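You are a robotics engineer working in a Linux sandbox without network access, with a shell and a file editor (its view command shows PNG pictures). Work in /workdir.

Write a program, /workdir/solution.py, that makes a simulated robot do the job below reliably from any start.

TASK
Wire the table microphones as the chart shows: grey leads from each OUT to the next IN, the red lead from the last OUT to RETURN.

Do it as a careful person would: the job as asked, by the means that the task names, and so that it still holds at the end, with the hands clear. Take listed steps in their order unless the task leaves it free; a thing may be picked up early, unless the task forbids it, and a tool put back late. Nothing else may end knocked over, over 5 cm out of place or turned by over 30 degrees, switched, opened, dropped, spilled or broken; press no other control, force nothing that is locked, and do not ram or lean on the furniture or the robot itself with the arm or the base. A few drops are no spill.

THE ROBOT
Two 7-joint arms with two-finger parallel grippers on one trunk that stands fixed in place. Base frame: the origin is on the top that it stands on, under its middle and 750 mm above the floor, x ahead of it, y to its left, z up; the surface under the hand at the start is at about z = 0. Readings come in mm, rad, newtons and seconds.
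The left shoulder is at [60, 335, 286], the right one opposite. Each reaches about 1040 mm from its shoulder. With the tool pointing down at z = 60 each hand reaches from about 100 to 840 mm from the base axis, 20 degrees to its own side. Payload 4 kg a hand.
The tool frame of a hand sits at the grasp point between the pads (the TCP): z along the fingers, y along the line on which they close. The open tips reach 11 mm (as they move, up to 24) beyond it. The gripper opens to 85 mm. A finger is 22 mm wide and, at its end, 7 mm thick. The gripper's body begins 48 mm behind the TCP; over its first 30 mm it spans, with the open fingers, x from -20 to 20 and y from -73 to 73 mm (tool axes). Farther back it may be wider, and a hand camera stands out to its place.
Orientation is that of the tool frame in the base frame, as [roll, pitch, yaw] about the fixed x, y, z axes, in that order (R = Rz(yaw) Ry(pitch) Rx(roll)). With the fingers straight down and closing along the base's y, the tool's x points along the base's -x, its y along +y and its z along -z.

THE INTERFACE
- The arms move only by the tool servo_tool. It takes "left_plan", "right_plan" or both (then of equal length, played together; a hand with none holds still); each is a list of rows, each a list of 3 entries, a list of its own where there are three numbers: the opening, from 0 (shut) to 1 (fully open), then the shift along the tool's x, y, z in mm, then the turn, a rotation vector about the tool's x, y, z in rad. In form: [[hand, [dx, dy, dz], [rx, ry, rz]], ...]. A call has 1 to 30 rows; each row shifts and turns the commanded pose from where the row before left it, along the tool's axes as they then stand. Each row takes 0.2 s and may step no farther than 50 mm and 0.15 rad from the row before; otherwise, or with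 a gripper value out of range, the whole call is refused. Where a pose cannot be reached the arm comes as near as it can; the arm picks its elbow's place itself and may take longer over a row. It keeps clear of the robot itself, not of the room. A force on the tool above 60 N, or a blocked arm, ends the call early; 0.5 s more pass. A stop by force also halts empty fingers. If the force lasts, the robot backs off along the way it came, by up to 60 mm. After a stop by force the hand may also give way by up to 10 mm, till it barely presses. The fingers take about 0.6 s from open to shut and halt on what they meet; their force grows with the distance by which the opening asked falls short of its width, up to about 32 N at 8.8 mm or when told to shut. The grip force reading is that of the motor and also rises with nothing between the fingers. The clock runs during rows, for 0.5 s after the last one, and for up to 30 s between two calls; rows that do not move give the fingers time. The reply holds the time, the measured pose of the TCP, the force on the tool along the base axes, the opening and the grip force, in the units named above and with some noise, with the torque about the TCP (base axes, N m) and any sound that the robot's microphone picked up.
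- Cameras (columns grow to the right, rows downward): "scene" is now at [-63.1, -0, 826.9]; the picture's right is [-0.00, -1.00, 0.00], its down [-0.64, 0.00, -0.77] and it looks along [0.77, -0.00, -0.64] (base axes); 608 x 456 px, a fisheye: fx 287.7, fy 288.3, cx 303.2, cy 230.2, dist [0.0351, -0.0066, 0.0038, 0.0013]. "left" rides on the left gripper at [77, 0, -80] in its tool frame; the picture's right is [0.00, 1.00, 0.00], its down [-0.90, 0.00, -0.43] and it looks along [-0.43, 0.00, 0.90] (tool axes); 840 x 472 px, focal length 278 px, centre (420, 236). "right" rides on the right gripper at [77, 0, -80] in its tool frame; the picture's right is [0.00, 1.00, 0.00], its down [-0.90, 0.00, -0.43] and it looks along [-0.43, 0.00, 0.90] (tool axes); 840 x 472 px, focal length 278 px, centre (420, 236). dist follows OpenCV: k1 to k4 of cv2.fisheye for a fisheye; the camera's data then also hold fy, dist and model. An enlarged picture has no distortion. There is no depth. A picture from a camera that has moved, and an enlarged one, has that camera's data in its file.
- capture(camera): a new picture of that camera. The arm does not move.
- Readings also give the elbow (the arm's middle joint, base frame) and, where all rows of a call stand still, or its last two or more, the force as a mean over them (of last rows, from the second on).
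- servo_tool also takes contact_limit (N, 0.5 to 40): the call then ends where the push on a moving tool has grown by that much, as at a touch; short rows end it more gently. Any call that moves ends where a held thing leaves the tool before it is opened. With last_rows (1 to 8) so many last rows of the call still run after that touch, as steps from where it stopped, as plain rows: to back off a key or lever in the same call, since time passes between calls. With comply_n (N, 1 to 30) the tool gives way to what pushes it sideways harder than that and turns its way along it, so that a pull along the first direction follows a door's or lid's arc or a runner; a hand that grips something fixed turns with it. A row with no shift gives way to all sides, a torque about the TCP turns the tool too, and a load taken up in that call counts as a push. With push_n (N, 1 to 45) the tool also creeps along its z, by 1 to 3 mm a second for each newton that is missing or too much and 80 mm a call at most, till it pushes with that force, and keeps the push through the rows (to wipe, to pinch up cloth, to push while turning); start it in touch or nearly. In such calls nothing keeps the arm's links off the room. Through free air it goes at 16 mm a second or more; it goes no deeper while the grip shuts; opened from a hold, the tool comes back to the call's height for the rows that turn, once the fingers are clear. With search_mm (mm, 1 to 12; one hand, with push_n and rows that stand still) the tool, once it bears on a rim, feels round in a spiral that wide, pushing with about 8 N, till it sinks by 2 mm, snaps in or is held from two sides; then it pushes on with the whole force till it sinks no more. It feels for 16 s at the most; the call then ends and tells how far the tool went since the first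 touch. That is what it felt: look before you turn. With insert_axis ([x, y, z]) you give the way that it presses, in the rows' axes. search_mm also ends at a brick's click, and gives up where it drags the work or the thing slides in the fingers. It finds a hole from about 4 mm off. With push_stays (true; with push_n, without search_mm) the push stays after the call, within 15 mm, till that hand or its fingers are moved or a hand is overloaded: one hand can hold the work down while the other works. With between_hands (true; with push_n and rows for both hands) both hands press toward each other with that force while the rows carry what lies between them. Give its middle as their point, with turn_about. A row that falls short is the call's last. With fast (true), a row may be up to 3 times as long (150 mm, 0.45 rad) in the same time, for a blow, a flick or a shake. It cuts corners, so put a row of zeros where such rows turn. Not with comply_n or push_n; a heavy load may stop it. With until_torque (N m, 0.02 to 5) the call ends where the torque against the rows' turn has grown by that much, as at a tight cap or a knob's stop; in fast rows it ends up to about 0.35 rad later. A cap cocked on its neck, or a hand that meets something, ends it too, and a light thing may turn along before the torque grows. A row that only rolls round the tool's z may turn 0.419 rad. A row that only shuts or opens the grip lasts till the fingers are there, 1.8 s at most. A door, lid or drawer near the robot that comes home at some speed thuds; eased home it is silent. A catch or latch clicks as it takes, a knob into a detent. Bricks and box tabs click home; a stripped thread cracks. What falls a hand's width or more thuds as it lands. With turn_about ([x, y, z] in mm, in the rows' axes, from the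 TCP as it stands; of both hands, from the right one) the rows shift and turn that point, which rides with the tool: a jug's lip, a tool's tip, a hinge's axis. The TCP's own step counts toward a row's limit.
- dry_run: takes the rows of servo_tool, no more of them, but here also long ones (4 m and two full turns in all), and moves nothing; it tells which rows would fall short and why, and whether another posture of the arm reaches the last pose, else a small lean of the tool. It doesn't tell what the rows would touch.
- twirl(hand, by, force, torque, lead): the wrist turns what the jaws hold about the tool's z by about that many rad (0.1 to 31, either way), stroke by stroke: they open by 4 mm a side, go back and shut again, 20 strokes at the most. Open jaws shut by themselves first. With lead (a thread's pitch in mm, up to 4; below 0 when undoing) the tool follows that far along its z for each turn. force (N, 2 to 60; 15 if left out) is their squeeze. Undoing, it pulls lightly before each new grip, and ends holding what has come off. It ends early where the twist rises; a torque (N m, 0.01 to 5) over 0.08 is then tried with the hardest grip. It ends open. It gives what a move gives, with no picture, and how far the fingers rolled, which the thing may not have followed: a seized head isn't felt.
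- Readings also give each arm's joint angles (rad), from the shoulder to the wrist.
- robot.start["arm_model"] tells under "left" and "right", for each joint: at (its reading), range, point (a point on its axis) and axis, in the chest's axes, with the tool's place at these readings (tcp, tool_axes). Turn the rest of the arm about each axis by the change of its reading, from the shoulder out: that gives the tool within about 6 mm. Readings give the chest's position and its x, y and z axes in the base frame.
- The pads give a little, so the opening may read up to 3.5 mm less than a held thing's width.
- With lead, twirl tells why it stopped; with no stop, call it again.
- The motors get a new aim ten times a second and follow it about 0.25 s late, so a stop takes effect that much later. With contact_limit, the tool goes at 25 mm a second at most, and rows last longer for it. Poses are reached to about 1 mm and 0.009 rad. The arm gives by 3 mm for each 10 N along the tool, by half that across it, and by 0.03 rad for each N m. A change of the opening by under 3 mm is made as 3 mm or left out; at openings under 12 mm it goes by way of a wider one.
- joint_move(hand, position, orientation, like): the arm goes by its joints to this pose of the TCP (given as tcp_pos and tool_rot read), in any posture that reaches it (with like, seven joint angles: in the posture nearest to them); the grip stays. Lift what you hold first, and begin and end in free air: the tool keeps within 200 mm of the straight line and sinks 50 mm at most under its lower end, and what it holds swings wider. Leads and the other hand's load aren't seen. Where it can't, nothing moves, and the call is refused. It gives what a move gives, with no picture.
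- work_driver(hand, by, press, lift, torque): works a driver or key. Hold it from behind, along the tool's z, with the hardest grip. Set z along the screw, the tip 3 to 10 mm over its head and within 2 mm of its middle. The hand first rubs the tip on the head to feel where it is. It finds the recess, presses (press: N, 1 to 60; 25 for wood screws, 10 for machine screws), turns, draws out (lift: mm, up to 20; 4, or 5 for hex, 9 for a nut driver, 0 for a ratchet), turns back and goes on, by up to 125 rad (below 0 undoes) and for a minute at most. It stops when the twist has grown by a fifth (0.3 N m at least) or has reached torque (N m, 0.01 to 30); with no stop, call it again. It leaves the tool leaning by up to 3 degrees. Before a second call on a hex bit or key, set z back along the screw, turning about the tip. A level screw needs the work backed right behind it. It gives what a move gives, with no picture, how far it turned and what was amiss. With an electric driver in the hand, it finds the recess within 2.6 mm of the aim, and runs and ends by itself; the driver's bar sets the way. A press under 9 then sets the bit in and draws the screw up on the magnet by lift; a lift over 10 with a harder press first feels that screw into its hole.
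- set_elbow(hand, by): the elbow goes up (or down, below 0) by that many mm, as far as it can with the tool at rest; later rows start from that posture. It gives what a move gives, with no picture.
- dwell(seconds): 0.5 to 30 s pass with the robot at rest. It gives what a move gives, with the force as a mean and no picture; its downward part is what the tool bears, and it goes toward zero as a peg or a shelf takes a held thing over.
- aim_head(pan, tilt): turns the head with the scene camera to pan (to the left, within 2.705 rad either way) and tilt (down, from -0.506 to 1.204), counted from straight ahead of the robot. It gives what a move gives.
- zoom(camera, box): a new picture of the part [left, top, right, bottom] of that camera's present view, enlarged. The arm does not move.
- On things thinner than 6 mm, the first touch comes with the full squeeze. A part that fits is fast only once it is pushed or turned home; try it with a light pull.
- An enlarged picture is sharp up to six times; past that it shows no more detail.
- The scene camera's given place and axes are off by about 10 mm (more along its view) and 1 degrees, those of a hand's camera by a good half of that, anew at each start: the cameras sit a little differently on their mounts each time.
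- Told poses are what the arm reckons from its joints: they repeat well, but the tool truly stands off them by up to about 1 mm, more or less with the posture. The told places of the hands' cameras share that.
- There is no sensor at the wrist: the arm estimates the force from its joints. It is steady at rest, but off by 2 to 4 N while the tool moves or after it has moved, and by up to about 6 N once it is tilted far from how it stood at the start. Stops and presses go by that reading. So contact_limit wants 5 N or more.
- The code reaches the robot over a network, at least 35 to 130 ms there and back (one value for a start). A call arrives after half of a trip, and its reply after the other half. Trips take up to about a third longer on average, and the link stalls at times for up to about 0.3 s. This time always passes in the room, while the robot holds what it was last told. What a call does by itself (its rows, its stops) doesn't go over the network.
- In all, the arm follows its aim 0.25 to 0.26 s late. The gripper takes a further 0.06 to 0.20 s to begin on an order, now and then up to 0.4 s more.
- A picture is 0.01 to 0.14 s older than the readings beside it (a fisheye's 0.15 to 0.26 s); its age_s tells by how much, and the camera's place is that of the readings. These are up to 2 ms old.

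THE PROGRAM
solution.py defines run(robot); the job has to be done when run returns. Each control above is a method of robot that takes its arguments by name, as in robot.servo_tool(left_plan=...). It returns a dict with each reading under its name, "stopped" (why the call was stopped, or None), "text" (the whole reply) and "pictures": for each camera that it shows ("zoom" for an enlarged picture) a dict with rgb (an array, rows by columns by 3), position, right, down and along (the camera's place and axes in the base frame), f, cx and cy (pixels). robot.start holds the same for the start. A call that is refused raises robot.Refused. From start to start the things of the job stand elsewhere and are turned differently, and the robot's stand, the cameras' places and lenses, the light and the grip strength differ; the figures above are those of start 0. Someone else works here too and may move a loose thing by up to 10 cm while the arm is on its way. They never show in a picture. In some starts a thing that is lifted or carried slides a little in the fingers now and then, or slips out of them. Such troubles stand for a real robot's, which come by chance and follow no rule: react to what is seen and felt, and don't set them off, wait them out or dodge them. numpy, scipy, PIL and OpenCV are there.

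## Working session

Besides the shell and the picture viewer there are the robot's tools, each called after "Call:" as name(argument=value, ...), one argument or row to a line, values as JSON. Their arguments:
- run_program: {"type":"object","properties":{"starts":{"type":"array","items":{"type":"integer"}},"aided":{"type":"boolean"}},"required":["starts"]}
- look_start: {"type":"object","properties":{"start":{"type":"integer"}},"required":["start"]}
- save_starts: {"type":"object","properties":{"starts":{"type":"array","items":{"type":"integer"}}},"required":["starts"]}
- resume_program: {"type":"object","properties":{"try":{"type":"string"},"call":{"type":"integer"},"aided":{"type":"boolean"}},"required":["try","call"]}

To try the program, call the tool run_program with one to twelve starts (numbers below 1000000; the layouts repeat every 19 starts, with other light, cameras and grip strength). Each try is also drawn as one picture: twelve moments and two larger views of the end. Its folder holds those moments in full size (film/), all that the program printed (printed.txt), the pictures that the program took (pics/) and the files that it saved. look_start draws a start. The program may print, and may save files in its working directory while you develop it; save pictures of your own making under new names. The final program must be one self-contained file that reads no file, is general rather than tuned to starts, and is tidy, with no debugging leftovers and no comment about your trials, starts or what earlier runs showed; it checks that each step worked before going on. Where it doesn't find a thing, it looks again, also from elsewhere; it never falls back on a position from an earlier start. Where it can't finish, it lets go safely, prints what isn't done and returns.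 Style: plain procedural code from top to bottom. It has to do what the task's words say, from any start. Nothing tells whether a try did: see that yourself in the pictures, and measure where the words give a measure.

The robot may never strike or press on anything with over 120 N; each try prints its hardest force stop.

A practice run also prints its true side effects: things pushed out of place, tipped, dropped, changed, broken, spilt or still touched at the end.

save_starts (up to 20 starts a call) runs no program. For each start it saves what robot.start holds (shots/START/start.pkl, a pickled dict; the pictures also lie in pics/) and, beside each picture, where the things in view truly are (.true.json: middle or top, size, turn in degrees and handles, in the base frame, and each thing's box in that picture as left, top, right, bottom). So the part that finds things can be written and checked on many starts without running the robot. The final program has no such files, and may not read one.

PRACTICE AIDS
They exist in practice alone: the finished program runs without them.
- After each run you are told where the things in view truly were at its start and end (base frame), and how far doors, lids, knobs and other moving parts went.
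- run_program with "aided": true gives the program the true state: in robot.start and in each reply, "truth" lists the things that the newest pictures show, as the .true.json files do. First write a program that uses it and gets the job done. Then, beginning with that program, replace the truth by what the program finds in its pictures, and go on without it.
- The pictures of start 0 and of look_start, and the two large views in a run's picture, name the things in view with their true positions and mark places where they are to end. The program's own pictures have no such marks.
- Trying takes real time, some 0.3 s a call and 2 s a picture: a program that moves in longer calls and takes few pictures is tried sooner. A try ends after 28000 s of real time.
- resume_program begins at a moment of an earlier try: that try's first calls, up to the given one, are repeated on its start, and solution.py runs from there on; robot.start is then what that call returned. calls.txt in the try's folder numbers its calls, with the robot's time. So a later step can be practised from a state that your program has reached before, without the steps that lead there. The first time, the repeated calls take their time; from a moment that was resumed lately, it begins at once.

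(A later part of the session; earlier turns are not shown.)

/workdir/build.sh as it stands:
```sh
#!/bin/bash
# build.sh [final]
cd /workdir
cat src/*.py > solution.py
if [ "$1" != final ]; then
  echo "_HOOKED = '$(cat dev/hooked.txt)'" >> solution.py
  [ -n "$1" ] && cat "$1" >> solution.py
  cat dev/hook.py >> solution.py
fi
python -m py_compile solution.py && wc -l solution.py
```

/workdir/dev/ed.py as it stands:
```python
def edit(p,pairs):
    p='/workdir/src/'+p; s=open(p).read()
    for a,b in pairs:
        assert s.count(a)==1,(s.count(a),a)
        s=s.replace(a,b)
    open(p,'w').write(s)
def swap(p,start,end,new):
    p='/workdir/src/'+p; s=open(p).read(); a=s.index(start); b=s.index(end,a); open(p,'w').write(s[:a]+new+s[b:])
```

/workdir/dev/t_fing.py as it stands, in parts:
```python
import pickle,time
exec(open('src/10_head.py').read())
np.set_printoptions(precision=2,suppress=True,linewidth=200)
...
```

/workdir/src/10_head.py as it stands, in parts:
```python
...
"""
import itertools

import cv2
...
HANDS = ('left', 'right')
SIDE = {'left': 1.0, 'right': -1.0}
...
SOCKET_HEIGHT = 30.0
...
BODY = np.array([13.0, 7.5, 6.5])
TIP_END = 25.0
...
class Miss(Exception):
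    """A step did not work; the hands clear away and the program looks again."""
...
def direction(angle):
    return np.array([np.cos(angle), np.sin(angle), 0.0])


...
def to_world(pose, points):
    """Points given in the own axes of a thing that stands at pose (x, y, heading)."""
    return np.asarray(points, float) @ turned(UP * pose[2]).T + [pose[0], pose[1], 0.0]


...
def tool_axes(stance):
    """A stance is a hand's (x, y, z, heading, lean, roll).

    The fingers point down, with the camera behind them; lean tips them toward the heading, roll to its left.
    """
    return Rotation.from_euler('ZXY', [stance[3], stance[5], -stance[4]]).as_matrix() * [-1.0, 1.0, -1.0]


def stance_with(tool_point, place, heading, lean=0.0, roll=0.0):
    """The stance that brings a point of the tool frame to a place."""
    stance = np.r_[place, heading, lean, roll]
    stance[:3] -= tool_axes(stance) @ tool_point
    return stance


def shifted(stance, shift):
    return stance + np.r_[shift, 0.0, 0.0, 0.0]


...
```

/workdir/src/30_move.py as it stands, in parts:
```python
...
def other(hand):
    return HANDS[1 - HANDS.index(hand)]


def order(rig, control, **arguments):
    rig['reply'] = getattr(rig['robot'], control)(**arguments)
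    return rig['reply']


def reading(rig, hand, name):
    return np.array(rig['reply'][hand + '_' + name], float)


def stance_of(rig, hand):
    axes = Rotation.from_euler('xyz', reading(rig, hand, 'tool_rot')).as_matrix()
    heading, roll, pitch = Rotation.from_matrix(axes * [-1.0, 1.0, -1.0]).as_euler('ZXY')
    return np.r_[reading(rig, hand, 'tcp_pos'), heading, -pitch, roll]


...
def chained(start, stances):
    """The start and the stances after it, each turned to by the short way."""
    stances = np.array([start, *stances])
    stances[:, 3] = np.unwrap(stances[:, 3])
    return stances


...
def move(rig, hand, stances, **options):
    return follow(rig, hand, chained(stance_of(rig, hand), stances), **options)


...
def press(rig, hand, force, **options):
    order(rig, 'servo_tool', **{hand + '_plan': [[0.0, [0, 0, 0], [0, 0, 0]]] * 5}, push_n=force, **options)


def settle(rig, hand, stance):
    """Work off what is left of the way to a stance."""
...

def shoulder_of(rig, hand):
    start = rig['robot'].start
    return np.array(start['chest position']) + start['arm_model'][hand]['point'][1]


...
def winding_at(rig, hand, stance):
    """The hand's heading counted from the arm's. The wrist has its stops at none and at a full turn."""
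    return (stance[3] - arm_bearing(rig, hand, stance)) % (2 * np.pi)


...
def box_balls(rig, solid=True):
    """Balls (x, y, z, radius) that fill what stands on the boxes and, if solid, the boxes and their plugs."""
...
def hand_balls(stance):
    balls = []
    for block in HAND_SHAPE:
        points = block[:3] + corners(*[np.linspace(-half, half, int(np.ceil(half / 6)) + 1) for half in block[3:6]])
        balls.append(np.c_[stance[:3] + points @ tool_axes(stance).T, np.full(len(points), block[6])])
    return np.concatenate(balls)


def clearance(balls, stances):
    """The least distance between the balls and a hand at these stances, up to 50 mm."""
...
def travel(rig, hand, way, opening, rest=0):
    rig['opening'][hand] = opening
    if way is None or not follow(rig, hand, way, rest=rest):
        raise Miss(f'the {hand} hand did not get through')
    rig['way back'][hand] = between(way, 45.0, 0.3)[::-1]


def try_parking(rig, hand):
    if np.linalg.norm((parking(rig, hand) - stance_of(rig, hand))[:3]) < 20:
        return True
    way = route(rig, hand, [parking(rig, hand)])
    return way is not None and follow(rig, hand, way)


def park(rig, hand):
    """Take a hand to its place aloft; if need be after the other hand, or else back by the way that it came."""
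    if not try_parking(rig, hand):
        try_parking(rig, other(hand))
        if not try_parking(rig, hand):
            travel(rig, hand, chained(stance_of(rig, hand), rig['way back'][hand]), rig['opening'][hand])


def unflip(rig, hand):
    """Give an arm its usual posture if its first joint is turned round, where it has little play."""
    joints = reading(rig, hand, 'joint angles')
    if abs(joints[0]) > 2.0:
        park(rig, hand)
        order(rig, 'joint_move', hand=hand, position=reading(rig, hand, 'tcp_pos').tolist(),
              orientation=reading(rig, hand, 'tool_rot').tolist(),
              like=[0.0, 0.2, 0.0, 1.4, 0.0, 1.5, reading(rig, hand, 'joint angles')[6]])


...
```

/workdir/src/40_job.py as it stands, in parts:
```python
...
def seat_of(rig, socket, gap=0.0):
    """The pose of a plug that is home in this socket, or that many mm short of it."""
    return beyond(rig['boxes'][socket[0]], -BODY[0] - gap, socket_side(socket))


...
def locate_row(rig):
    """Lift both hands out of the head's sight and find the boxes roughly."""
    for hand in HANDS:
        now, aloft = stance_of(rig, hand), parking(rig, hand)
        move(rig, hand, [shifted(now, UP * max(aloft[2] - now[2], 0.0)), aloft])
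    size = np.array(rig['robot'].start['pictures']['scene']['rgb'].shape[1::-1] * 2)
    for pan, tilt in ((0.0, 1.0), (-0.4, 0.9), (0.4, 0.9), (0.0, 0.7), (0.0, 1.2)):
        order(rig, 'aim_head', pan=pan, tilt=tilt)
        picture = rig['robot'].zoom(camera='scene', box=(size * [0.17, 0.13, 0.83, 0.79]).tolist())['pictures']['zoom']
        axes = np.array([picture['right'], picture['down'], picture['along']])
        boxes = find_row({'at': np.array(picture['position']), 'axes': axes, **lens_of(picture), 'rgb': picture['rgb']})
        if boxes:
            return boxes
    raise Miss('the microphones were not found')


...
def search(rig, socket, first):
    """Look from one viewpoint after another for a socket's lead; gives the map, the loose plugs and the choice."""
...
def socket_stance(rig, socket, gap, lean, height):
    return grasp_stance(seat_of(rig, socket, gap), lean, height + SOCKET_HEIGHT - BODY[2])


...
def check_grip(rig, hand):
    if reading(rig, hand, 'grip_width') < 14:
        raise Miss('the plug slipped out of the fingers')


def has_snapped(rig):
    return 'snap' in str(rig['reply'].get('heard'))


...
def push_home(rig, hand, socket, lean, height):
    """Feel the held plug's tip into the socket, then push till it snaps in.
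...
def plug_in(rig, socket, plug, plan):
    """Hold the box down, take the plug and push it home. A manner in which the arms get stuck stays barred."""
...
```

```bash
cd /workdir && sed -n 545,690p runs/040_start106/log.txt | cut -c1-200
```

```text
    > is_covered grey [287.8 179.6 1]
    < is_covered False
    #233 R 2 [279.7 167.2 44.4] F [0 -1 2] w [25.4] el [106 -42 589] q [1.43 0.3]  
    #234 R 5 contact_limit=8 [279.6 167.6 27.5] F [-1 -0 3] w [25.4] el [113 -34 581] q [1.41 0.31]  
    #235 R 2 [279.5 167.6 27.8] F [-1 -0 3] w [14.8] el [113 -34 581] q [1.41 0.31]  
  < pick_plug ([286.2 177 1],2.79)
  #236 R 18 [341.7 181.1 50.6] F [-1 -0 3] w [15.2] el [43 26 510] q [1.64 -0.7]  
  > push_home right (CONTROL,OUT) 0.25 2.79
    #237 R 5 [354.7 181.7 50.9] F [-2 -0 1] w [15.2] el [53 27 508] q [1.61 -0.69]  
    #238 R 5 push_n=10 search_mm=3 [371.4 181.4 51.5] F [-2 -2 1] w [14.8] el [68 30 504] q [1.57 -0.66] stopped in row 5 (right hand): it sank and bears again, or is held from two sides  the right to
    #239 R 17 contact_limit=20 [371.6 181.4 51.6] F [-3 -2 2] w [14.8] el [70 30 504] q [1.56 -0.66] stopped in row 10 (right hand): LIMIT 
          other [448 186.3 91] F [-5 4 39]
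    #240 R 17 contact_limit=30 [376.8 181.6 51.3] F [-3 -1 2] w [15.2] el [79 32 500] q [1.54 -0.65] stopped in row 17 (right hand): LIMIT snap
          other [448.3 186.3 91] F [-5 3 39]
> clear_away
  #241 R 2 [376.9 181.7 51.6] F [-2 -1 2] w [26.9] el [79 31 501] q [1.54 -0.65]  
  #242 R 4 [366.2 182 106] F [-1 -2 2] w [26.9] el [65 14 528] q [1.58 -0.68]  
  #243 L 3 [445.2 186.3 105.4] F [-1 -1 1] w [0] el [299 277 628] q [0.24 -0.33]  
STATE at call 243
> serve (MIC 3,OUT) 1 0
  > route right ([430 -260 440 2.66 0 0])
    #244 dry 4 every row is in reach
  < route ([366.7 181.7 105.6 0 0.22 -0.01],[366.7 136.7 125.6 -0.03 0.22 -0.01],[430 -260 440 -3.62 0 0])
  #245 R 30 [429.4 -260.7 439.9] F [-1 -0 0] w [26.9] el [202 -97 607] q [1.08 -2.99]  
  > route left ([243.8 -229.5 332.4 0 0.15 0])
    #246 dry 2 left hand would fall short: row 2 (row 2: the arm would meet the other arm; short by 221.0 mm and 1.361 rad; no clear posture reaches the last pose from here)
    #247 dry 3 left hand would fall short: row 2, 3 (row 2: the arm would meet the other arm; short by 62.0 mm and 0.628 rad; no clear posture reaches the last pose from here)
    #248 dry 3 left hand would fall short: row 3 (row 3: the arm would meet the other arm; short by 214.0 mm and 1.396 rad; no clear posture reaches the last pose from here)
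  > route left ([430 260 440 3.27 0 0])
    #249 dry 1 every row is in reach
  < route ([445.2 186.3 105.4 -3.13 0.2 0],[430 260 440 -3.01 0 0])
  #250 L 8 [429.3 260.1 440.1] F [-1 0 3] w [0] el [125 326 701] q [0.15 -0.32]  
  > route left ([243.7 -180.6 332.4 0 0.15 0])
    #251 dry 3 left hand would fall short: row 2, 3 (row 2: the arm would meet the other arm; short by 23.0 mm and 0.157 rad; no clear posture reaches the last pose from here)
    #252 dry 3 left hand would fall short: row 2, 3 (row 2: the arm would meet the other arm; short by 71.0 mm and 0.593 rad; no clear posture reaches the last pose from here)
    #253 dry 3 left hand would fall short: row 2, 3 (row 2: the arm would meet the other arm; short by 143.0 mm and 1.047 rad; no clear posture reaches the last pose from here)
  > route left ([243.6 -107.2 332.4 0 0.15 0])
    #254 dry 3 left hand would fall short: row 3 (row 3: the arm would meet the other arm; short by 125.0 mm and 0.96 rad; no clear posture reaches the last pose from here; it does with the tool turne
    #255 dry 3 left hand would fall short: row 3 (row 3: the arm would meet the other arm; short by 122.0 mm and 0.227 rad; no clear posture reaches the last pose from here; it does with the tool turn
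    #256 dry 3 left hand would fall short: row 2, 3 (row 2: the arm would meet the other arm; short by 63.0 mm and 0.559 rad; no clear posture reaches the last pose from here; it does with the tool tu
  > route left ([243.4 -9.39 332.4 0 0.15 0])
    #257 dry 3 left hand would fall short: row 3 (row 3: the arm would meet the other arm; short by 7.0 mm and 0.07 rad; no clear posture reaches the last pose from here; it does with the tool turned 
    #258 dry 3 left hand would fall short: row 3 (row 3: the arm would meet the other arm; short by 22.0 mm and 0.052 rad; no clear posture reaches the last pose from here; it does with the tool turne
    #259 dry 3 left hand would fall short: row 3 (row 3: the arm would meet the other arm; short by 11.0 mm and 0.035 rad; no clear posture reaches the last pose from here; it does with the tool turne
< serve MISS the left hand did not get through
> clear_away
STATE at call 259
> serve (MIC 3,OUT) 2 1
  > route left ([243.6 -139.5 332.4 0 0.15 0])
    #260 dry 3 left hand would fall short: row 3 (row 3: the arm would meet the other arm; short by 153.0 mm and 1.1 rad; no clear posture reaches the last pose from here; it does with the tool turned
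    #261 dry 3 left hand would fall short: row 2, 3 (row 2: the arm would meet the other arm; short by 33.0 mm and 0.314 rad; no clear posture reaches the last pose from here; it does with the tool tu
    #262 dry 3 left hand would fall short: row 2, 3 (row 2: the arm would meet the other arm; short by 92.0 mm and 0.75 rad; no clear posture reaches the last pose from here; it does with the tool tur
  > route left ([243.6 -99.62 332.4 0 0.15 0])
    #263 dry 3 left hand would fall short: row 3 (row 3: the arm would meet the other arm; short by 119.0 mm and 0.925 rad; no clear posture reaches the last pose from here; it does with the tool turn
    #264 dry 3 left hand would fall short: row 3 (row 3: the arm would meet the other arm; short by 115.0 mm and 0.192 rad; no clear posture reaches the last pose from here; it does with the tool turn
    #265 dry 3 left hand would fall short: row 2, 3 (row 2: the arm would meet the other arm; short by 57.0 mm and 0.506 rad; no clear posture reaches the last pose from here; it does with the tool tu
  > route left ([243.5 -39.73 332.4 0 0.15 0])
    #266 dry 3 left hand would fall short: row 3 (row 3: the arm would meet the other arm; short by 54.0 mm and 0.471 rad; no clear posture reaches the last pose from here; it does with the tool turne
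    #267 dry 3 left hand would fall short: row 3 (row 3: the arm would meet the other arm; short by 64.0 mm and 0.14 rad; no clear posture reaches the last pose from here; it does with the tool turned
    #268 dry 3 left hand would fall short: row 3 (row 3: the arm would meet the other arm; short by 53.0 mm and 0.122 rad; no clear posture reaches the last pose from here; it does with the tool turne
  > route left ([243.3 40.11 332.4 0 0.15 0])
    #269 dry 3 every row is in reach
  < route ([429.3 260.1 440.1 -3.01 -0 -0],[243.3 40.11 332.4 -6.28 0.15 0])
  #270 L 27 [243.7 40.2 331.7] F [0 -2 2] w [85] el [82 325 706] q [0.52 1.94]  
  look 25 survey call 271
  > route left ([430 260 440 1.01 0 0])
    #272 dry 1 every row is in reach
  < route ([243.7 40.2 331.7 0 0.15 0],[430 260 440 1.01 0 0])
  #273 L 9 [430.6 260.4 439.7] F [0 0 2] w [85] el [129 333 701] q [0.04 1.92]  
  > is_seated grey [406.2 62.54 -0.04]
  < is_seated True
  > is_seated grey [403.6 -3.41 -0.04]
  < is_seated True
  > is_seated grey [388.7 -148 -0.12]
  < is_seated True
  > is_seated grey [396.4 -82.46 -0.12]
  < is_seated True
  > is_seated grey [397.3 -263.9 -0.02]
  < is_seated True
  > fit_box MIC 3 [409.6 -297.1 -0.02]
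  < fit_box [412.4 -299.6 -0.06]
  > find_plugs grey [-3.14 -2.97 -2.79 -2.62 -2.44 -2.27 ..]
  < find_plugs ()
  > find_plugs red [-3.14 -2.97 -2.79 -2.62 -2.44 -2.27 ..]
  < find_plugs ([363.8 -302.3 -0.17])
  > choose_plug (MIC 3,OUT) ([363.8 -302.3 -0.17])
  < choose_plug ([363.8 -302.3 -0.17],[335.2 -297.8 3.02 332.2 -297.5 3.02 ..],True)
  > is_covered red [363.8 -302.3 -0.17]
  < is_covered True
  > plan_pull (MIC 3,OUT) [335.2 -297.8 3.02 332.2 -297.5 3.02 ..] (55,35)
    > plan_shift [314.3 -296.3 0.04] [259.4 -298.3 0.04] 0.3 5 (0,3.14)
      > route left [305.4 -296.6 84.28 0.04 0.1 0 ..]
        #274 dry 6 left hand would fall short: row 4, 5, 6 (row 4: the arm would meet the other arm; short by 11.0 mm and 0.0 rad; no clear posture reaches the last pose from here; it does with the to
        #275 dry 7 left hand would fall short: row 5, 6, 7 (row 5: the arm would meet the other arm; short by 11.0 mm and 0.0 rad; no clear posture reaches the last pose from here; it does with the to
        #276 dry 7 left hand would fall short: row 5, 6, 7 (row 5: the arm would meet the other arm; short by 11.0 mm and 0.0 rad; no clear posture reaches the last pose from here; it does with the to
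      > route right [323.2 -296 84.28 3.18 0.1 0 ..]
        #277 dry 6 right hand would fall short: row 4 (row 4: joint 4 at its end (1 is at the shoulder); short by 5.0 mm and 0.0 rad; another posture of the arm reaches the last pose)
        #278 dry 7 right hand would fall short: row 5 (row 5: joint 4 at its end (1 is at the shoulder); short by 5.0 mm and 0.0 rad; another posture of the arm reaches the last pose)
        #279 dry 7 right hand would fall short: row 5 (row 5: joint 4 at its end (1 is at the shoulder); short by 5.0 mm and 0.0 rad; another posture of the arm reaches the last pose)
      > route left [323.2 -296 84.28 3.18 0.1 0 ..]
        #280 dry 8 every row is in reach
      < route ([430.6 260.4 439.7 1.02 -0 -0],[323.2 -186 104.3 3.26 0.1 0],[323.2 -296 84.28 3.18 0.1 0])
    < plan_shift {}
  < plan_pull {}
  > pull_cable
    #281 L 20 [318.7 -295.7 83.8] F [0 2 0] w [21.4] el [226 -15 460] q [1.14 -1.14]  
    #282 L 2 [323.2 -295.7 42.2] F [-1 0 2] w [21.4] el [230 -21 443] q [1.13 -1.13]  
    #283 L 5 contact_limit=8 [323.8 -296 24.5] F [-1 -1 2] w [21.4] el [231 -23 438] q [1.13 -1.13]  
    #284 L 2 [324.2 -296.1 24.6] F [-0 2 1] w [2.7] el [233 -23 437] q [1.13 -1.13]  
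    #285 L 7 contact_limit=5 [267.7 -297.7 28.7] F [0 1 1] w [2.7] el [201 -26 460] q [1.21 -1.2]  
> clear_away
  #286 L 2 [267.7 -297.9 29] F [0 1 1] w [26.9] el [201 -26 460] q [1.21 -1.2]  
  #287 L 4 [277.9 -297 84.1] F [-0 -0 1] w [26.9] el [202 -15 480] q [1.19 -1.19]  
STATE at call 287
> serve (MIC 3,OUT) 3 0
  > route left ([245.1 -231.8 332.4 0.01 0.15 0])
    #288 dry 2 left hand would fall short: row 2 (row 2: the arm would meet the other arm; short by 94.0 mm and 1.152 rad; no clear posture reaches the last pose from here)
    #289 dry 3 left hand would fall short: row 2, 3 (row 2: the arm would meet the other arm; short by 8.0 mm and 0.175 rad; no clear posture reaches the last pose from here)
    #290 dry 3 left hand would fall short: row 1, 2, 3 (row 1: the arm would meet the other arm; short by 36.0 mm and 0.0 rad; no clear posture reaches the last pose from here)
  > route left ([430 260 440 4.14 0 0])
    #291 dry 2 every row is in reach
  < route ([277.9 -297 84.1 -3.11 0.1 -0],[322.9 -97 194.1 -2.89 0.1 -0],[430 260 440 -2.14 0 0])
  #292 L 16 [293.9 -233.8 119.2] F [-1 0 3] w [26.9] el [243 52 543] q [1 -1.35] stopped in row 4 (left hand): the arm was blocked (arm near the other arm)  stops so far: 1
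  > route left ([430 260 440 4.29 0 0])
    #293 dry 1 every row is in reach
  < route ([293.9 -233.8 119.2 -3.03 0.09 0],[430 260 440 -1.99 0 0])
  #294 L 14 [430.3 257.5 438.7] F [-1 -1 1] w [26.9] el [128 324 701] q [0.16 -1.35]   stops so far: 1
  > route left ([244.9 -182.7 332.4 0.01 0.15 0])
    #295 dry 3 left hand would fall short: row 2, 3 (row 2: the arm would meet the other arm; short by 22.0 mm and 0.192 rad; no clear posture reaches the last pose from here)
    #296 dry 4 left hand would fall short: row 3, 4 (row 3: the arm would meet the other arm; short by 75.0 mm and 0.838 rad; no clear posture reaches the last pose from here)
    #297 dry 4 left hand would fall short: row 3, 4 (row 3: the arm would meet the other arm; short by 145.0 mm and 1.379 rad; no clear posture reaches the last pose from here)
  > route left ([244.5 -109.1 332.4 0.01 0.15 0])
    #298 dry 3 left hand would fall short: row 3 (row 3: the arm would meet the other arm; short by 127.0 mm and 1.292 rad; no clear posture reaches the last pose from here; it does with the tool turn
    #299 dry 4 left hand would fall short: row 3, 4 (row 3: the arm would meet the other arm; short by 4.0 mm and 0.052 rad; no clear posture reaches the last pose from here; it does with the tool tur
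    #300 dry 4 left hand would fall short: row 3, 4 (row 3: the arm would meet the other arm; short by 68.0 mm and 0.785 rad; no clear posture reaches the last pose from here; it does with the tool tu
  > route left ([243.9 -10.94 332.4 0.01 0.15 0])
    #301 dry 3 left hand would fall short: row 3 (row 3: the arm would meet the other arm; short by 18.0 mm and 0.227 rad; no clear posture reaches the last pose from here; it does with the tool turne
    #302 dry 4 left hand would fall short: row 4 (row 4: the arm would meet the other arm; short by 22.0 mm and 0.052 rad; no clear posture reaches the last pose from here; it does with the tool turne
    #303 dry 4 left hand would fall short: row 4 (row 4: the arm would meet the other arm; short by 13.0 mm and 0.035 rad; no clear posture reaches the last pose from here; it does with the tool turne
< serve MISS the left hand did not get through
> clear_away
STATE at call 303
> serve (MIC 3,OUT) 4 1
  > route left ([244.7 -141.8 332.4 0.01 0.15 0])
    #304 dry 3 left hand would fall short: row 3 (row 3: the arm would meet the other arm; short by 154.0 mm and 1.466 rad; no clear posture reaches the last pose from here; it does with the tool turn
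    #305 dry 4 left hand would fall short: row 3, 4 (row 3: the arm would meet the other arm; short by 39.0 mm and 0.489 rad; no clear posture reaches the last pose from here; it does with the tool tu
```

```bash
cd /workdir && cat > dev/elb.py <<'E'
import re,glob,sys,collections
import numpy as np
ys=[]
for f in sorted(glob.glob('runs/03[1-7]_*/log.txt')+glob.glob('runs/040_*/log.txt')):
    bad=[]
    for l in open(f):
        m=re.search(r'#(\d+) ([LR]) \d+ \[(\S+) (\S+) (\S+)\].* el \[(\S+) (\S+) (\S+)\] q \[(\S+) (\S+)\]',l)
        if m:
            x,y,z,ex,ey,ez,q0,q6=map(float,m.groups()[2:])
            if abs(x-430)<6 and abs(abs(y)-260)<6 and abs(z-440)<6:
                s=1 if m.group(2)=='L' else -1
                ys.append((ey*s,q0,ez))
                if ey*s<200: bad.append((m.group(1),m.group(2),ey,q0))
    if bad: print(f[5:-8],len(bad),bad[:3])
ys=np.array(ys)
print(np.histogram(ys[:,0],bins=[-100,0,50,100,150,200,250,300,350,400,450,500,600]))
print(np.histogram(np.abs(ys[:,1]),bins=[0,.2,.4,.6,.8,1,1.5,2,3.2]))
E
python dev/elb.py | cut -c1-200 | head -50; grep -n "joint_move" runs/03[5-7]*/calls.txt | head -5 | cut -c1-200
```

```text
033_start72 1 [('192', 'L', 198.0, 1.15)]
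035_start1009 1 [('335', 'L', 199.0, 1.16)]
040_start106 3 [('83', 'R', -126.0, 1.14), ('136', 'R', -178.0, 1.18), ('245', 'R', -97.0, 1.08)]
(array([  0,   0,   1,   1,   3,  39, 123, 769, 224,  51,   7,   0]), array([-100,    0,   50,  100,  150,  200,  250,  300,  350,  400,  450,
        500,  600]))
(array([553, 288, 181,  90,  59,  47,   0,   0]), array([0. , 0.2, 0.4, 0.6, 0.8, 1. , 1.5, 2. , 3.2]))
```

```bash
cd /workdir && grep -E "^ *#[0-9]+ R " runs/040_start106/log.txt | head -48 | sed -E 's/ F \[[^]]*\] w \[[^]]*\]//' | cut -c1-110 | sed -n 1,48p | awk 'NR%2==0 || /43[0-9]|42[89]/'; grep -n "joint_move" runs/0[23]*/calls.txt | head -5 | cut -c1-250; grep -n "did not get through" -B6 runs/037_start106/log.txt | cut -c1-220 | head -20;  grep -n "did not get through" -B4 runs/040_start112/log.txt | cut -c1-220 | head -20
```

```text
#2 R 9 [430.3 -260.2 439.6] el [134 -357 699] q [-0.27 2.05]  
  #6 R 14 [185.4 -41.5 90.6] el [221 -218 658] q [0.64 1.36]  
  #12 R 12 [429.9 -259.4 439.9] el [131 -342 700] q [-0.09 1.2]  
    #34 R 10 contact_limit=6 [508.7 -247.6 90.1] el [313 -359 620] q [-0.09 1.8] stopped in row 10 (right hand
  #51 R 3 [509.4 -248.6 105.1] el [304 -362 627] q [-0.1 1.81]  
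  #55 R 8 [430.6 -259.2 440.1] el [133 -350 700] q [-0.19 1.74]  
  #64 R 13 [342.5 -114.3 79.9] el [219 -234 663] q [0.57 1.33]  
    #72 R 2 [323 -143.5 45.6] el [268 -277 648] q [0.28 1.15]  
    #74 R 2 [323.3 -143.5 26.7] el [304 -279 625] q [0.23 1.07]  
    #76 R 5 [357 -145.6 50.3] el [142 -101 630] q [1.26 0.42]  
    #78 R 18 contact_limit=20 [376.1 -146.9 50.6] el [152 -93 621] q [1.23 0.38] stopped in row 9 (right hand)
  #80 R 4 [362.8 -145.7 106.1] el [89 -109 643] q [1.48 0.13]  
  #83 R 24 [430.5 -260.5 439.8] el [169 -126 638] q [1.14 -2.33]  
  #99 R 9 [431.6 -159.6 116] el [216 -62 571] q [1.08 -2.44]  
    #100 R 10 contact_limit=6 [432.6 -158.8 90.5] el [228 -69 570] q [1.03 -2.4] stopped in row 10 (right hand
    #101 R 5 push_n=36 push_stays=True [432.7 -158.6 90.1] el [229 -79 578] q [1.01 -2.41]  
  #127 R 3 [433.1 -154.9 106] el [217 -84 589] q [1.03 -2.46]  
  #136 R 14 [430 -259.4 440.4] el [134 -178 671] q [1.18 -2.53]  
  #151 R 6 [328.9 10.7 87.1] el [93 -105 640] q [1.45 -0.22]  
    #154 R 5 contact_limit=8 [323.3 13.2 27.4] el [124 -68 609] q [1.35 -0.18]  
    #156 R 2 [323.7 12.5 27.2] el [122 -67 609] q [1.36 -0.18]  
  #158 R 12 [359 -1.6 51] el [101 -54 601] q [1.45 -0.39]  
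    #160 R 5 push_n=10 search_mm=3 [386.2 -1.6 51.4] el [121 -46 591] q [1.38 -0.36] stopped in row 5 (right h
  #162 R 2 [391.5 -1.5 51.7] el [124 -45 588] q [1.37 -0.35]  
  #168 R 9 [246.1 121.6 333.1] el [9 -127 651] q [1.86 -0.91]  
  #192 R 5 [351.2 31.3 80.2] el [66 -51 601] q [1.58 -0.48]  
    #200 R 2 [296.9 58.7 43.9] el [13 -15 560] q [1.74 -0.78]  
    #202 R 2 [296 59 28] el [15 -5 550] q [1.73 -0.78]  
    #204 R 5 [372 64.6 51.4] el [88 -21 570] q [1.5 -0.48]  
runs/025_start26/calls.txt:291:291 454.7 s joint_move
runs/025_start35/calls.txt:294:294 291.7 s joint_move
runs/025_start35/calls.txt:330:330 345.9 s joint_move
runs/025_start35/calls.txt:373:373 411.2 s joint_move
runs/026_start20/calls.txt:5:5 12.5 s joint_move
616-    #238 R 5 push_n=36 push_stays=True [500.5 -263.1 90.1] F [-6 3 39] w [0] el [322 -247 604] q [0.33 2.16]  
617-  > measure_box left MIC 3
618-    look 29 measure_box call 239
619-    > fit_box MIC 3 [417.8 -305.5 0.06]
620-    < fit_box [417.8 -305.5 0.06]
621-  #240 L 8 [355.8 -308.6 77.2] F [0 -2 2] w [26.1] el [268 -5 432] q [1.03 1.52]   left hand out of reach, approached as far as the arm can: row 1 (row 1: the arm would meet the other arm; short by 18.0 mm and 0.105 
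622:< serve MISS the left hand did not get through
537-  > route left ([430 260 440 2.44 0 0])
538-  > route right ([430 -260 440 5.48 0 0])
539-  > route left ([430 260 440 2.44 0 0])
540-  #221 L 13 [419.6 -34.8 232.6] F [0 -1 1] w [0] el [275 139 593] q [0.75 0.56]   left hand out of reach, approached as far as the arm can: row 5 (row 5: the arm would meet the other arm; short by 30.0 mm and 0.035 r
541:< serve MISS the left hand did not get through
```

```bash
cd /workdir && cat dev/ps2.py; sed -n '/^def push_home/,/^def plug_in/p' /tmp/40_job.bak; cat dev/pstat.py | head -40
```

```text
import sys,re,numpy as np
for run in sys.argv[1:]:
    L=open(f'/workdir/runs/{run}/log.txt').read().split('\n'); print('==',run)
    for i,l in enumerate(L):
        m=re.search(r'< fit_box \[(.*)\]',l)
        if m: h=float(m.group(1).split()[2])
        if '> push_home' in l:
            j=next(k for k in range(i,len(L)) if '< push_home' in L[k] or 'snap' in L[k-1])
            rows=[x for x in L[i+1:j] if ' #' in x]
            vec=lambda x,k='':np.array([float(v) for v in re.search(k+r'\[([^\]]*)\]',x).group(1).split()])
            R=np.array([[np.cos(h),np.sin(h),0],[-np.sin(h),np.cos(h),0],[0,0,1]])
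            k=next(n for n,x in enumerate(rows) if 'contact_limit' in x or 'search' in x); p0=vec(rows[k-1]); t=[]
            for x in rows[k:]:
                if 'contact_limit' in x or 'search' in x:
                    d=R@(vec(x)-p0); F=R@vec(x,'F '); st=re.search(r'\] (?:stopped.*?: )?([a-z][^\]]*?)(  |$| the \w+ tool went)',x.split(' q ')[1])
                    t.append('%s%.0f,%.1f,%.1f F%.0f%s%s'%('S' if 'search' in x else 'P' if '=30' in x else 'p',*d,F[0],' snap' if 'snap' in x else '',' <'+st.group(1)[:40]+'>' if st and 'snap' not in st.group(1) and 'LIMIT' not in x else ''))
            print(' '.join(l.split()[2:]).replace('MIC ','').replace('CONTROL','C').replace('left','L').replace('right','R'),'|',' | '.join(t),'X' if 'MISS' in L[j] else '')
def push_home(rig, hand, socket, lean, height):
    """Push the held plug into the socket till it snaps in.

    A plug that sits askew in the fingers wedges half way, and lifts the hand if it is nose down.
    The hand then tips about the socket's mouth, and keeps on that way while the plug gets farther.
    Only a plug that is well in is pushed firmly, and none once the box has begun to slide.
    """
    short, tip = TIP_END - BODY[0] + 5, 0.0
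    near, home = [socket_stance(rig, socket, gap, lean, height) for gap in (short, 0.0)]
    inward, mouth = direction(home[3]), to_world(seat_of(rig, socket), [BODY[0], 0, SOCKET_HEIGHT])
    body_front = (mouth - home[:3]) @ tool_axes(home)
    balls = np.r_[box_balls(rig), hand_balls(stance_of(rig, other(hand)))]
    move(rig, hand, [near], step=4.0, rest=1)
    settle(rig, hand, near)
    for count in range(6):
        start, before, firmly = stance_of(rig, hand), short, count > 3 or short <= 1.5
        if firmly and not -4 < short < 6:
            break
        move(rig, hand, [shifted(start, (short + 26) * inward)], step=1.6, contact_limit=30 if firmly else 20)
        if 'snap' in str(rig['reply'].get('heard')):
            return
        check_grip(rig, hand)
        if short <= 1.5:
            break
        here = stance_of(rig, hand)
        short = (mouth - here[:3] - tool_axes(here) @ body_front) @ inward
        tip = np.copysign(0.09, tip * (before - short - 0.5) if tip else here[2] - start[2])
        tipped = stance_with((mouth - here[:3]) @ tool_axes(here), mouth, here[3], here[4] + tip, here[5])
        if short > 1.5 and tipped[4] < 0.9 and clearance(balls, [tipped]) > 1:
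            move(rig, hand, [tipped], rest=1)
    raise Miss('the plug did not snap in')


def plug_in(rig, socket, plug, plan):
import sys,re,collections
import numpy as np
def pushes(run):
    L=open(f'/workdir/runs/{run}/log.txt').read().split('\n'); out=[]; view=None; meas=None
    for i,l in enumerate(L):
        m=re.search(r'look (\d+) pick',l)
        if m: view=int(m.group(1))
        m=re.search(r'< fit_box \[(.*)\]',l)
        if m: meas=[float(v) for v in m.group(1).split()]
        if '> push_home' in l:
            j=next(k for k in range(i,len(L)) if '< push_home' in L[k] or 'snap' in L[k-1]); ok='MISS' not in L[j]
            rows=[x for x in L[i+1:j] if ' #' in x]
            pos=lambda x:np.array([float(v) for v in re.search(r'\[([^\]]*)\]',x).group(1).split()])
            ks=[n for n,x in enumerate(rows) if 'contact_limit' in x]
            if not ks: continue
            p0=pos(rows[ks[0]-1]); d=pos(rows[ks[0]])-p0
            t=re.search(r'push_home (\w+) \((.*)\) (\S+) (\S+)',l)
            out.append(dict(run=run,view=view,hand=t.group(1),socket=t.group(2),lean=float(t.group(3)),height=float(t.group(4)),ok=ok,n=len(ks),d=d[0]*np.cos(meas[2])+d[1]*np.sin(meas[2]),lat=d[1]*np.cos(meas[2])-d[0]*np.sin(meas[2]),bear=np.arctan2(p0[1]-(335 if t.group(1)=='left' else -335),p0[0]-60)-meas[2],reach=np.hypot(p0[1]-(335 if t.group(1)=='left' else -335),p0[0]-60),row=int((re.search(r'in row (\d+)',rows[ks[0]]) or [0,27])[1]),F=[float(v) for v in re.search(r'F \[([^\]]*)',rows[ks[0]]).group(1).split()],head=meas[2],dz=d[2],fam='B' if int(run.split('start')[1])%19 in (2,11,15,17) else 'A',call=int(re.search(r'#(\d+)',rows[ks[0]]).group(1))))
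    return out
if __name__=='__main__':
    P=[p for r in sys.argv[1:] for p in pushes(r)]
    for key in (lambda p:p['fam'],lambda p:(p['fam'],p['hand'],p['lean']),lambda p:(p['fam'],p['socket']),lambda p:(p['fam'],p['height']>3.5)):
        G=collections.defaultdict(list)
        for p in P: G[key(p)].append(p)
        for k in sorted(G): g=G[k]; print(k,len(g),'multi',sum(p['n']>1 for p in g),'fail',sum(not p['ok'] for p in g),end=' ; ')
        print('\n')
```

```bash
cd /workdir && python dev/ps2.py $(cd runs; ls -d 031_* 033_* 035_* 036_* 037_*) > /tmp/ps.txt; awk '/^==/{r=$2} /\| p.*\| /{print r, $0}' /tmp/ps.txt | sed -E 's/ F-?[0-9]+//g' | cut -c1-210 | head -50
```

```text
031_start42 L (2,OUT) 0.25 1.89 | p14,0.1,0.6 | p18,0.2,-2.2 snap 
031_start44 L (C,RETURN) 0.25 2.89 | p13,-0.0,0.3 | p11,0.3,-2.3 | p18,0.3,0.3 snap 
031_start48 L (2,OUT) 0.25 2.29 | p13,-0.3,0.4 | p17,-0.4,-2.4 snap 
031_start48 L (C,RETURN) 0.7 2.92 | p12,-0.1,-0.2 | p13,0.3,3.0 | p16,-0.2,-0.1 snap 
033_start53 L (2,IN) 0.25 2.39 | p17,-0.6,0.2 | P29,-4.4,-0.6 snap 
033_start59 L (3,IN) 0.4 1.83 | p14,-0.4,1.0 | p14,-1.5,-2.1 | p12,-1.3,-4.0 | p18,-1.1,-1.0 snap 
033_start68 L (1,IN) 0.25 1.69 | p6,0.7,0.1 | p10,1.1,-4.0 | p8,1.4,-6.3 | p10,1.2,-3.2 | P14,1.4,-7.0 | P14,1.3,-7.5 X
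033_start72 L (2,IN) 0.25 2.69 | p15,0.2,0.5 | p14,0.0,-2.5 | P24,-2.6,-2.2 snap 
033_start74 L (3,IN) 0.25 2.19 | p6,-0.3,0.8 | p7,0.7,-2.5 | p6,0.8,-6.0 | p4,0.9,-9.1 | P24,1.5,-6.3 | P45,0.6,-6.8 X
033_start74 L (2,IN) 0.25 1.99 | p16,-2.8,-0.8 | P26,-3.7,-0.5 snap 
035_start1002 L (1,IN) 0.25 1.59 | p17,0.8,-1.4 | P20,-0.2,-0.6 X
035_start1002 L (1,IN) 0.25 2.29 | p11,0.0,-0.4 | p14,-0.2,2.7 | p13,-0.8,-0.1 | p14,-0.4,-2.7 | P13,-0.3,-5.4 | P14,-0.2,-5.7 X
035_start1002 L (1,IN) 0.25 1.99 | p11,0.2,-0.9 | p14,-0.1,2.0 | p15,0.1,4.5 | p15,0.1,1.9 | P24,0.5,-2.6 snap 
035_start1002 L (1,IN) 0.25 1.99 | p10,-0.1,1.6 | p14,-0.3,-1.9 | P21,-0.1,-3.4 snap 
035_start1003 R (C,OUT) 0.25 2.29 | p16,0.5,-0.5 | P19,0.8,0.0 snap 
035_start1003 L (2,IN) 0.25 4.19 | p16,-0.1,0.9 | P26,-2.8,-0.4 snap 
035_start1003 R (2,OUT) 0.1 2.42 | p17,-0.3,0.5 | P27,-2.7,-1.5 snap 
035_start1004 L (2,IN) 0.25 1.99 | p14,-0.1,-0.9 | p21,0.4,1.6 snap 
035_start1006 L (1,OUT) 0.25 1.89 | p18,0.9,0.7 | P23,0.7,-0.5 snap 
036_start1012 L (1,IN) 0.25 1.49 | p9,-0.0,-1.3 | p14,-0.0,2.1 | p14,0.1,2.1 | p12,-0.2,0.5 | P22,0.5,3.7 snap 
036_start1013 L (C,RETURN) 0.25 2.89 | p12,0.1,-0.1 | p14,0.4,2.4 | p17,0.4,-0.5 snap 
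036_start1017 L (1,IN) 0.25 2.09 | p13,-0.2,0.1 | p17,0.1,-2.9 snap 
036_start1017 L (2,OUT) 0.1 4.92 | p11,0.0,-0.5 | p16,-0.7,2.1 | p17,-0.6,2.4 | p17,-0.4,2.4 | P28,-1.8,-0.6 snap 
036_start1017 L (3,IN) 0.25 1.39 | p14,-0.3,-0.9 | p20,-0.5,1.6 snap 
036_start1018 R (C,OUT) 0.25 2.79 | p13,0.1,0.2 | p12,-0.0,-2.6 | p14,0.1,0.1 | p16,0.0,2.2 | P19,0.0,0.0 snap 
036_start1018 L (1,IN) 0.25 2.99 | p6,-0.4,-0.1 | p14,0.6,3.0 | p14,0.6,2.9 | p19,0.5,0.4 snap 
036_start1020 L (1,OUT) 0.25 1.89 | p15,-0.2,0.5 | p13,-0.6,-2.2 | p19,-0.3,0.6 snap 
037_start106 L (3,IN) 0.25 3.19 | p6,-5.2,0.5 | p7,-10.3,-4.0 | p6,-11.3,-6.4 | p6,-10.4,-9.2 X
037_start110 R (1,OUT) 0.25 1.49 | p11,-0.9,-1.1 | p18,-1.0,1.4 snap 
037_start110 L (2,IN) 0.25 2.69 | p16,-0.4,0.5 | P29,-4.2,-0.5 snap 
037_start111 L (1,OUT) 0.25 2.59 | p15,0.4,-0.4 | P21,0.9,0.2 snap 
037_start111 L (C,RETURN) 0.55 2.44 | p3,1.1,-0.4 | p12,-0.6,2.5 | p12,-0.5,2.6 | p11,-0.6,-0.1 X
037_start112 L (2,IN) 0.25 2.39 | p9,-4.7,0.4 | p10,-10.4,-2.5 | p9,-11.6,-5.4 | p10,-11.5,-8.3 | P18,-16.9,-11.0 X
037_start112 L (2,IN) 0.25 2.59 | p6,-0.8,0.4 | p11,-0.9,-2.8 | p9,-0.5,-5.7 | p11,-0.8,-2.7 | P26,-1.9,0.3 snap 
037_start112 L (C,RETURN) 0 2.4 | p5,0.2,0.6 | p10,1.0,-2.4 | p8,1.2,-5.1 | p10,1.0,-2.4 | P19,1.3,0.3 snap 
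037_start95 L (1,IN) 0.25 2.39 | p14,0.5,-0.9 | p16,0.8,1.8 | p18,0.7,-1.0 snap 
037_start95 L (1,OUT) 0.25 2.09 | p16,0.1,-0.9 | p23,-0.1,1.7 snap 
037_start97 R (2,OUT) 0 2.3 | p8,0.5,-0.3 | p11,-0.2,2.3 | p15,1.0,4.8 | p16,0.5,4.5 | P38,-2.9,3.2 X
037_start97 R (C,OUT) 0.25 4.99 | p20,0.2,-4.0 | P26,0.5,-7.0 X
037_start99 L (2,OUT) 0.25 1.69 | p16,0.6,0.6 | P27,-2.6,-0.6 snap 
```

```bash
cd /workdir && python - <<'E'
exec(open('dev/ed.py').read())
s=open('src/40_job.py').read()
a=s.index('def push_home('); b=s.index('def plug_in(')
new='''def push_home(rig, hand, socket, lean, height):
    """Ease the held plug's tip into the socket, feeling for the hole if it meets the rim; then push till it snaps in.

    A plug that sits askew in the fingers wedges half way, and lifts the hand if it is nose down.
    The hand then tips about the socket's mouth, and keeps on that way while the plug gets farther.
    Only a plug that is well in is pushed firmly, and none once the box has begun to slide.
    """
    near, home = [socket_stance(rig, socket, gap, lean, height) for gap in (TIP_END - BODY[0] + 5, 0.0)]
    inward, mouth = direction(home[3]), to_world(seat_of(rig, socket), [BODY[0], 0, SOCKET_HEIGHT])
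    body_front = (mouth - home[:3]) @ tool_axes(home)
    balls = np.r_[box_balls(rig), hand_balls(stance_of(rig, other(hand)))]

    def gap_at(stance):
        return (mouth - stance[:3] - tool_axes(stance) @ body_front) @ inward

    glide(rig, hand, near)
    move(rig, hand, [home], step=1.6, rest=1, contact_limit=9)
    if gap_at(stance_of(rig, hand)) > 9:
        glide(rig, hand, near)
        press(rig, hand, 10, search_mm=3, insert_axis=(inward @ tool_axes(near)).tolist())
    short, tip = gap_at(stance_of(rig, hand)), 0.0
    for count in range(6):
        start, before, firmly = stance_of(rig, hand), short, count > 3 or count > 0 and short <= 1.5
        if has_snapped(rig) or not -4 < short < (6 if firmly else 10):
            break
        move(rig, hand, [shifted(start, (short + 26) * inward)], step=1.6, contact_limit=30 if firmly else 20)
        if has_snapped(rig) or firmly and short <= 1.5:
            break
        check_grip(rig, hand)
        here = stance_of(rig, hand)
        short = gap_at(here)
        tip = np.copysign(0.09, tip * (before - short - 0.5) if tip else here[2] - home[2])
        tipped = stance_with((mouth - here[:3]) @ tool_axes(here), mouth, here[3], here[4] + tip, here[5])
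        if short > 1.5 and tipped[4] < 0.9 and clearance(balls, [tipped]) > 1:
            move(rig, hand, [tipped], rest=1)
    if not has_snapped(rig):
        raise Miss('the plug did not snap in')


'''
open('src/40_job.py','w').write(s[:a]+new+s[b:])
edit('30_move.py',[('''def shoulder_of(''','''def glide(rig, hand, stance):
    move(rig, hand, [stance], step=4.0, rest=1)
    settle(rig, hand, stance)


def shoulder_of('''),
('''def park(rig, hand):
    """Take a hand to its place aloft; if need be after the other hand, or else back by the way that it came."""
    if not try_parking(rig, hand):
        try_parking(rig, other(hand))
        if not try_parking(rig, hand):
            travel(rig, hand, chained(stance_of(rig, hand), rig['way back'][hand]), rig['opening'][hand])


def unflip(rig, hand):
    """Give an arm its usual posture if its first joint is turned round, where it has little play."""
    joints = reading(rig, hand, 'joint angles')
    if abs(joints[0]) > 2.0:
        park(rig, hand)
        order(rig, 'joint_move', hand=hand, position=reading(rig, hand, 'tcp_pos').tolist(),
              orientation=reading(rig, hand, 'tool_rot').tolist(),
              like=[0.0, 0.2, 0.0, 1.4, 0.0, 1.5, reading(rig, hand, 'joint angles')[6]])
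''','''def is_flipped(rig, hand):
    """Whether an arm's first joint is turned round, where it has little play."""
    return abs(reading(rig, hand, 'joint angles')[0]) > 2.0


def park(rig, hand):
    """Take a hand to its place aloft; if need be after the other hand, or else back by the way that it came.

    An arm that arrives flipped, or with its elbow in the other arm's way, is given its usual posture.
    """
    if not try_parking(rig, hand):
        try_parking(rig, other(hand))
        if not try_parking(rig, hand):
            return travel(rig, hand, chained(stance_of(rig, hand), rig['way back'][hand]), rig['opening'][hand])
    if is_flipped(rig, hand) or SIDE[hand] * reading(rig, hand, 'elbow')[1] < 190:
        last_joint = SIDE[hand] * (np.pi - winding_at(rig, hand, stance_of(rig, hand)))
        with contextlib.suppress(rig['robot'].Refused):
            order(rig, 'joint_move', hand=hand, position=reading(rig, hand, 'tcp_pos').tolist(),
                  orientation=reading(rig, hand, 'tool_rot').tolist(), like=[0.0, 0.2, 0.0, 1.4, 0.0, 1.5, last_joint])
''')])
edit('40_job.py',[('''            for hand in HANDS:
                unflip(rig, hand)
''','''            for hand in HANDS:
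                if is_flipped(rig, hand):
                    park(rig, hand)
''')])
edit('10_head.py',[('import itertools\n','import contextlib\nimport itertools\n')])
E
cat dev/resume.py | tail -15 | cut -c1-200; cat dev/mkresume.py | head -30
```

```text
import pickle
RESUME = (77, pickle.loads(b'\x80\x02}q\x00(X\x07\x00\x00\x00openingq\x01}q\x02(X\x04\x00\x00\x00leftq\x03G\x00\x00\x00\x00\x00\x00\x00\x00X\x05\x00\x00\x00rightq\x04G?\xd4z\xe1G\xae\x14{uX\x05\x00\x0
LIMIT = 1
OTHER = 1
_settle = settle
def settle(rig, hand, stance):
    _settle(rig, hand, stance)
    if stance[2] > 40:
        order(rig, 'servo_tool', **{hand + '_plan': [[0.0, [0, 0, 0], [0, 0, 0]]] * 5}, push_n=10, search_mm=3,
              insert_axis=(direction(stance[3]) @ tool_axes(stance)).tolist())
        _log(str(stance_of(rig, hand) - stance))
import sys,pickle,numpy as np
R=pickle.load(open(sys.argv[1]+'/rigs.pkl','rb')); n=int(sys.argv[2])
open('/workdir/dev/resume.py','w').write('import pickle\nRESUME = (%d, pickle.loads(%r))\n'%(n,pickle.dumps(R[n],2)))
```

```bash
cd /workdir && python - <<'E'
exec(open('dev/ed.py').read())
edit('40_job.py',[('''    glide(rig, hand, near)
    move(rig, hand, [home], step=1.6, rest=1, contact_limit=9)
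    if gap_at(stance_of(rig, hand)) > 9:
        glide(rig, hand, near)
        press(rig, hand, 10, search_mm=3, insert_axis=(inward @ tool_axes(near)).tolist())
''','''    glide(rig, hand, near)
    level = stance_of(rig, hand)[2]
    move(rig, hand, [home], step=1.6, rest=1, contact_limit=9)
    if gap_at(stance_of(rig, hand)) > 9:
        glide(rig, hand, near)
        press(rig, hand, 10, search_mm=3, insert_axis=(inward @ tool_axes(near)).tolist())
        level = stance_of(rig, hand)[2]
'''),("here[2] - home[2])","here[2] - level)")])
E
python dev/mkresume.py runs/040_start106 243 && ./build.sh dev/resume.py
```

```text
1491 solution.py
```

Call:
resume_program(
  try="040_start106",
  call=243,
)

```text
start 106: the program ran to its end; ended at 810 s after 800 calls; force stops 0; side effects: none; picture: runs/041_start106/film.png
truly, at the start (base frame, mm): short grey lead middle [217.0, 106.0, 4.0]; grey plug middle [279.0, 166.0, 7.0], turned -82.0 degrees; grey plug middle [309.0, 56.0, 7.0], turned -97.0 degrees; short grey lead middle [247.0, -37.0, 5.0]; grey plug middle [324.0, 10.0, 7.0], turned -89.0 degrees; grey plug middle [325.0, -84.0, 7.0], turned -91.0 degrees; short grey lead middle [237.0, -161.0, 6.0]; grey plug middle [324.0, -132.0, 7.0], turned -99.0 degrees; grey plug middle [303.0, -218.0, 7.0], turned -99.0 degrees; long red lead middle [265.0, 30.0, 2.0]; red plug middle [416.0, 332.0, 7.0], turned -95.0 degrees; red plug middle [363.0, -295.0, 7.0], turned -95.0 degrees; green table microphone middle [483.0, -122.0, 126.0], turned -94.0 degrees; blue table microphone middle [492.0, -297.0, 126.0], turned -93.0 degrees; control unit middle [462.0, 221.0, 39.0], turned -90.0 degrees; yellow table microphone middle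 [496.0, 30.0, 126.0], turned -90.0 degrees
truly, at the end (base frame, mm): short grey lead middle [321.0, 119.0, 22.0]; grey plug middle [386.0, 181.0, 30.0], turned -90.0 degrees; grey plug middle [409.0, 64.0, 30.0], turned -90.0 degrees; short grey lead middle [327.0, -36.0, 20.0]; grey plug middle [408.0, -2.0, 30.0], turned -92.0 degrees; grey plug middle [399.0, -81.0, 30.0], turned -95.0 degrees; short grey lead middle [321.0, -200.0, 21.0]; grey plug middle [391.0, -146.0, 30.0], turned -96.0 degrees; grey plug middle [403.0, -262.0, 30.0], turned -94.0 degrees; long red lead middle [272.0, -15.0, 7.0]; red plug middle [385.0, 261.0, 30.0], turned -90.0 degrees; red plug middle [400.0, -328.0, 30.0], turned -93.0 degrees; control unit middle [462.0, 221.0, 39.0], turned -90.0 degrees; yellow table microphone middle [503.0, 28.0, 126.0], turned -92.0 degrees; grooved post middle [430.0, 515.0, 114.0], turned 90.0 degrees; black knob middle [410.0, 375.0, 13.0], turned 90.0 degrees
MIC 3 OUT - the left hand did not get through
Looking round - the left hand did not get through
Looking round - the left hand did not get through
Looking round - the left hand did not get through
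Looking round - the left hand did not get through
Looking round - the left hand did not get through
Looking round - the left hand did not get through
Looking round - the left hand did not get through
Looking round - the left hand did not get through
Looking round - the left hand did not get through
Looking round - the left hand did not get through
Looking round - the left hand did not get through
Looking round - the left hand did not get through
Looking round - the left hand did not get through
Looking round - the left hand did not get through
Looking round - the left hand did not get through
Looking round - the left hand did not get through
Looking round - the left hand did not get through
Looking round - the left hand did not get through
Looking round - the left hand did not get through
Looking round - the left hand did not get through
Looking round - the left hand did not get through
Looking round - the left hand did not get through
All eight plugs are in.
real 341 cpu 55
```

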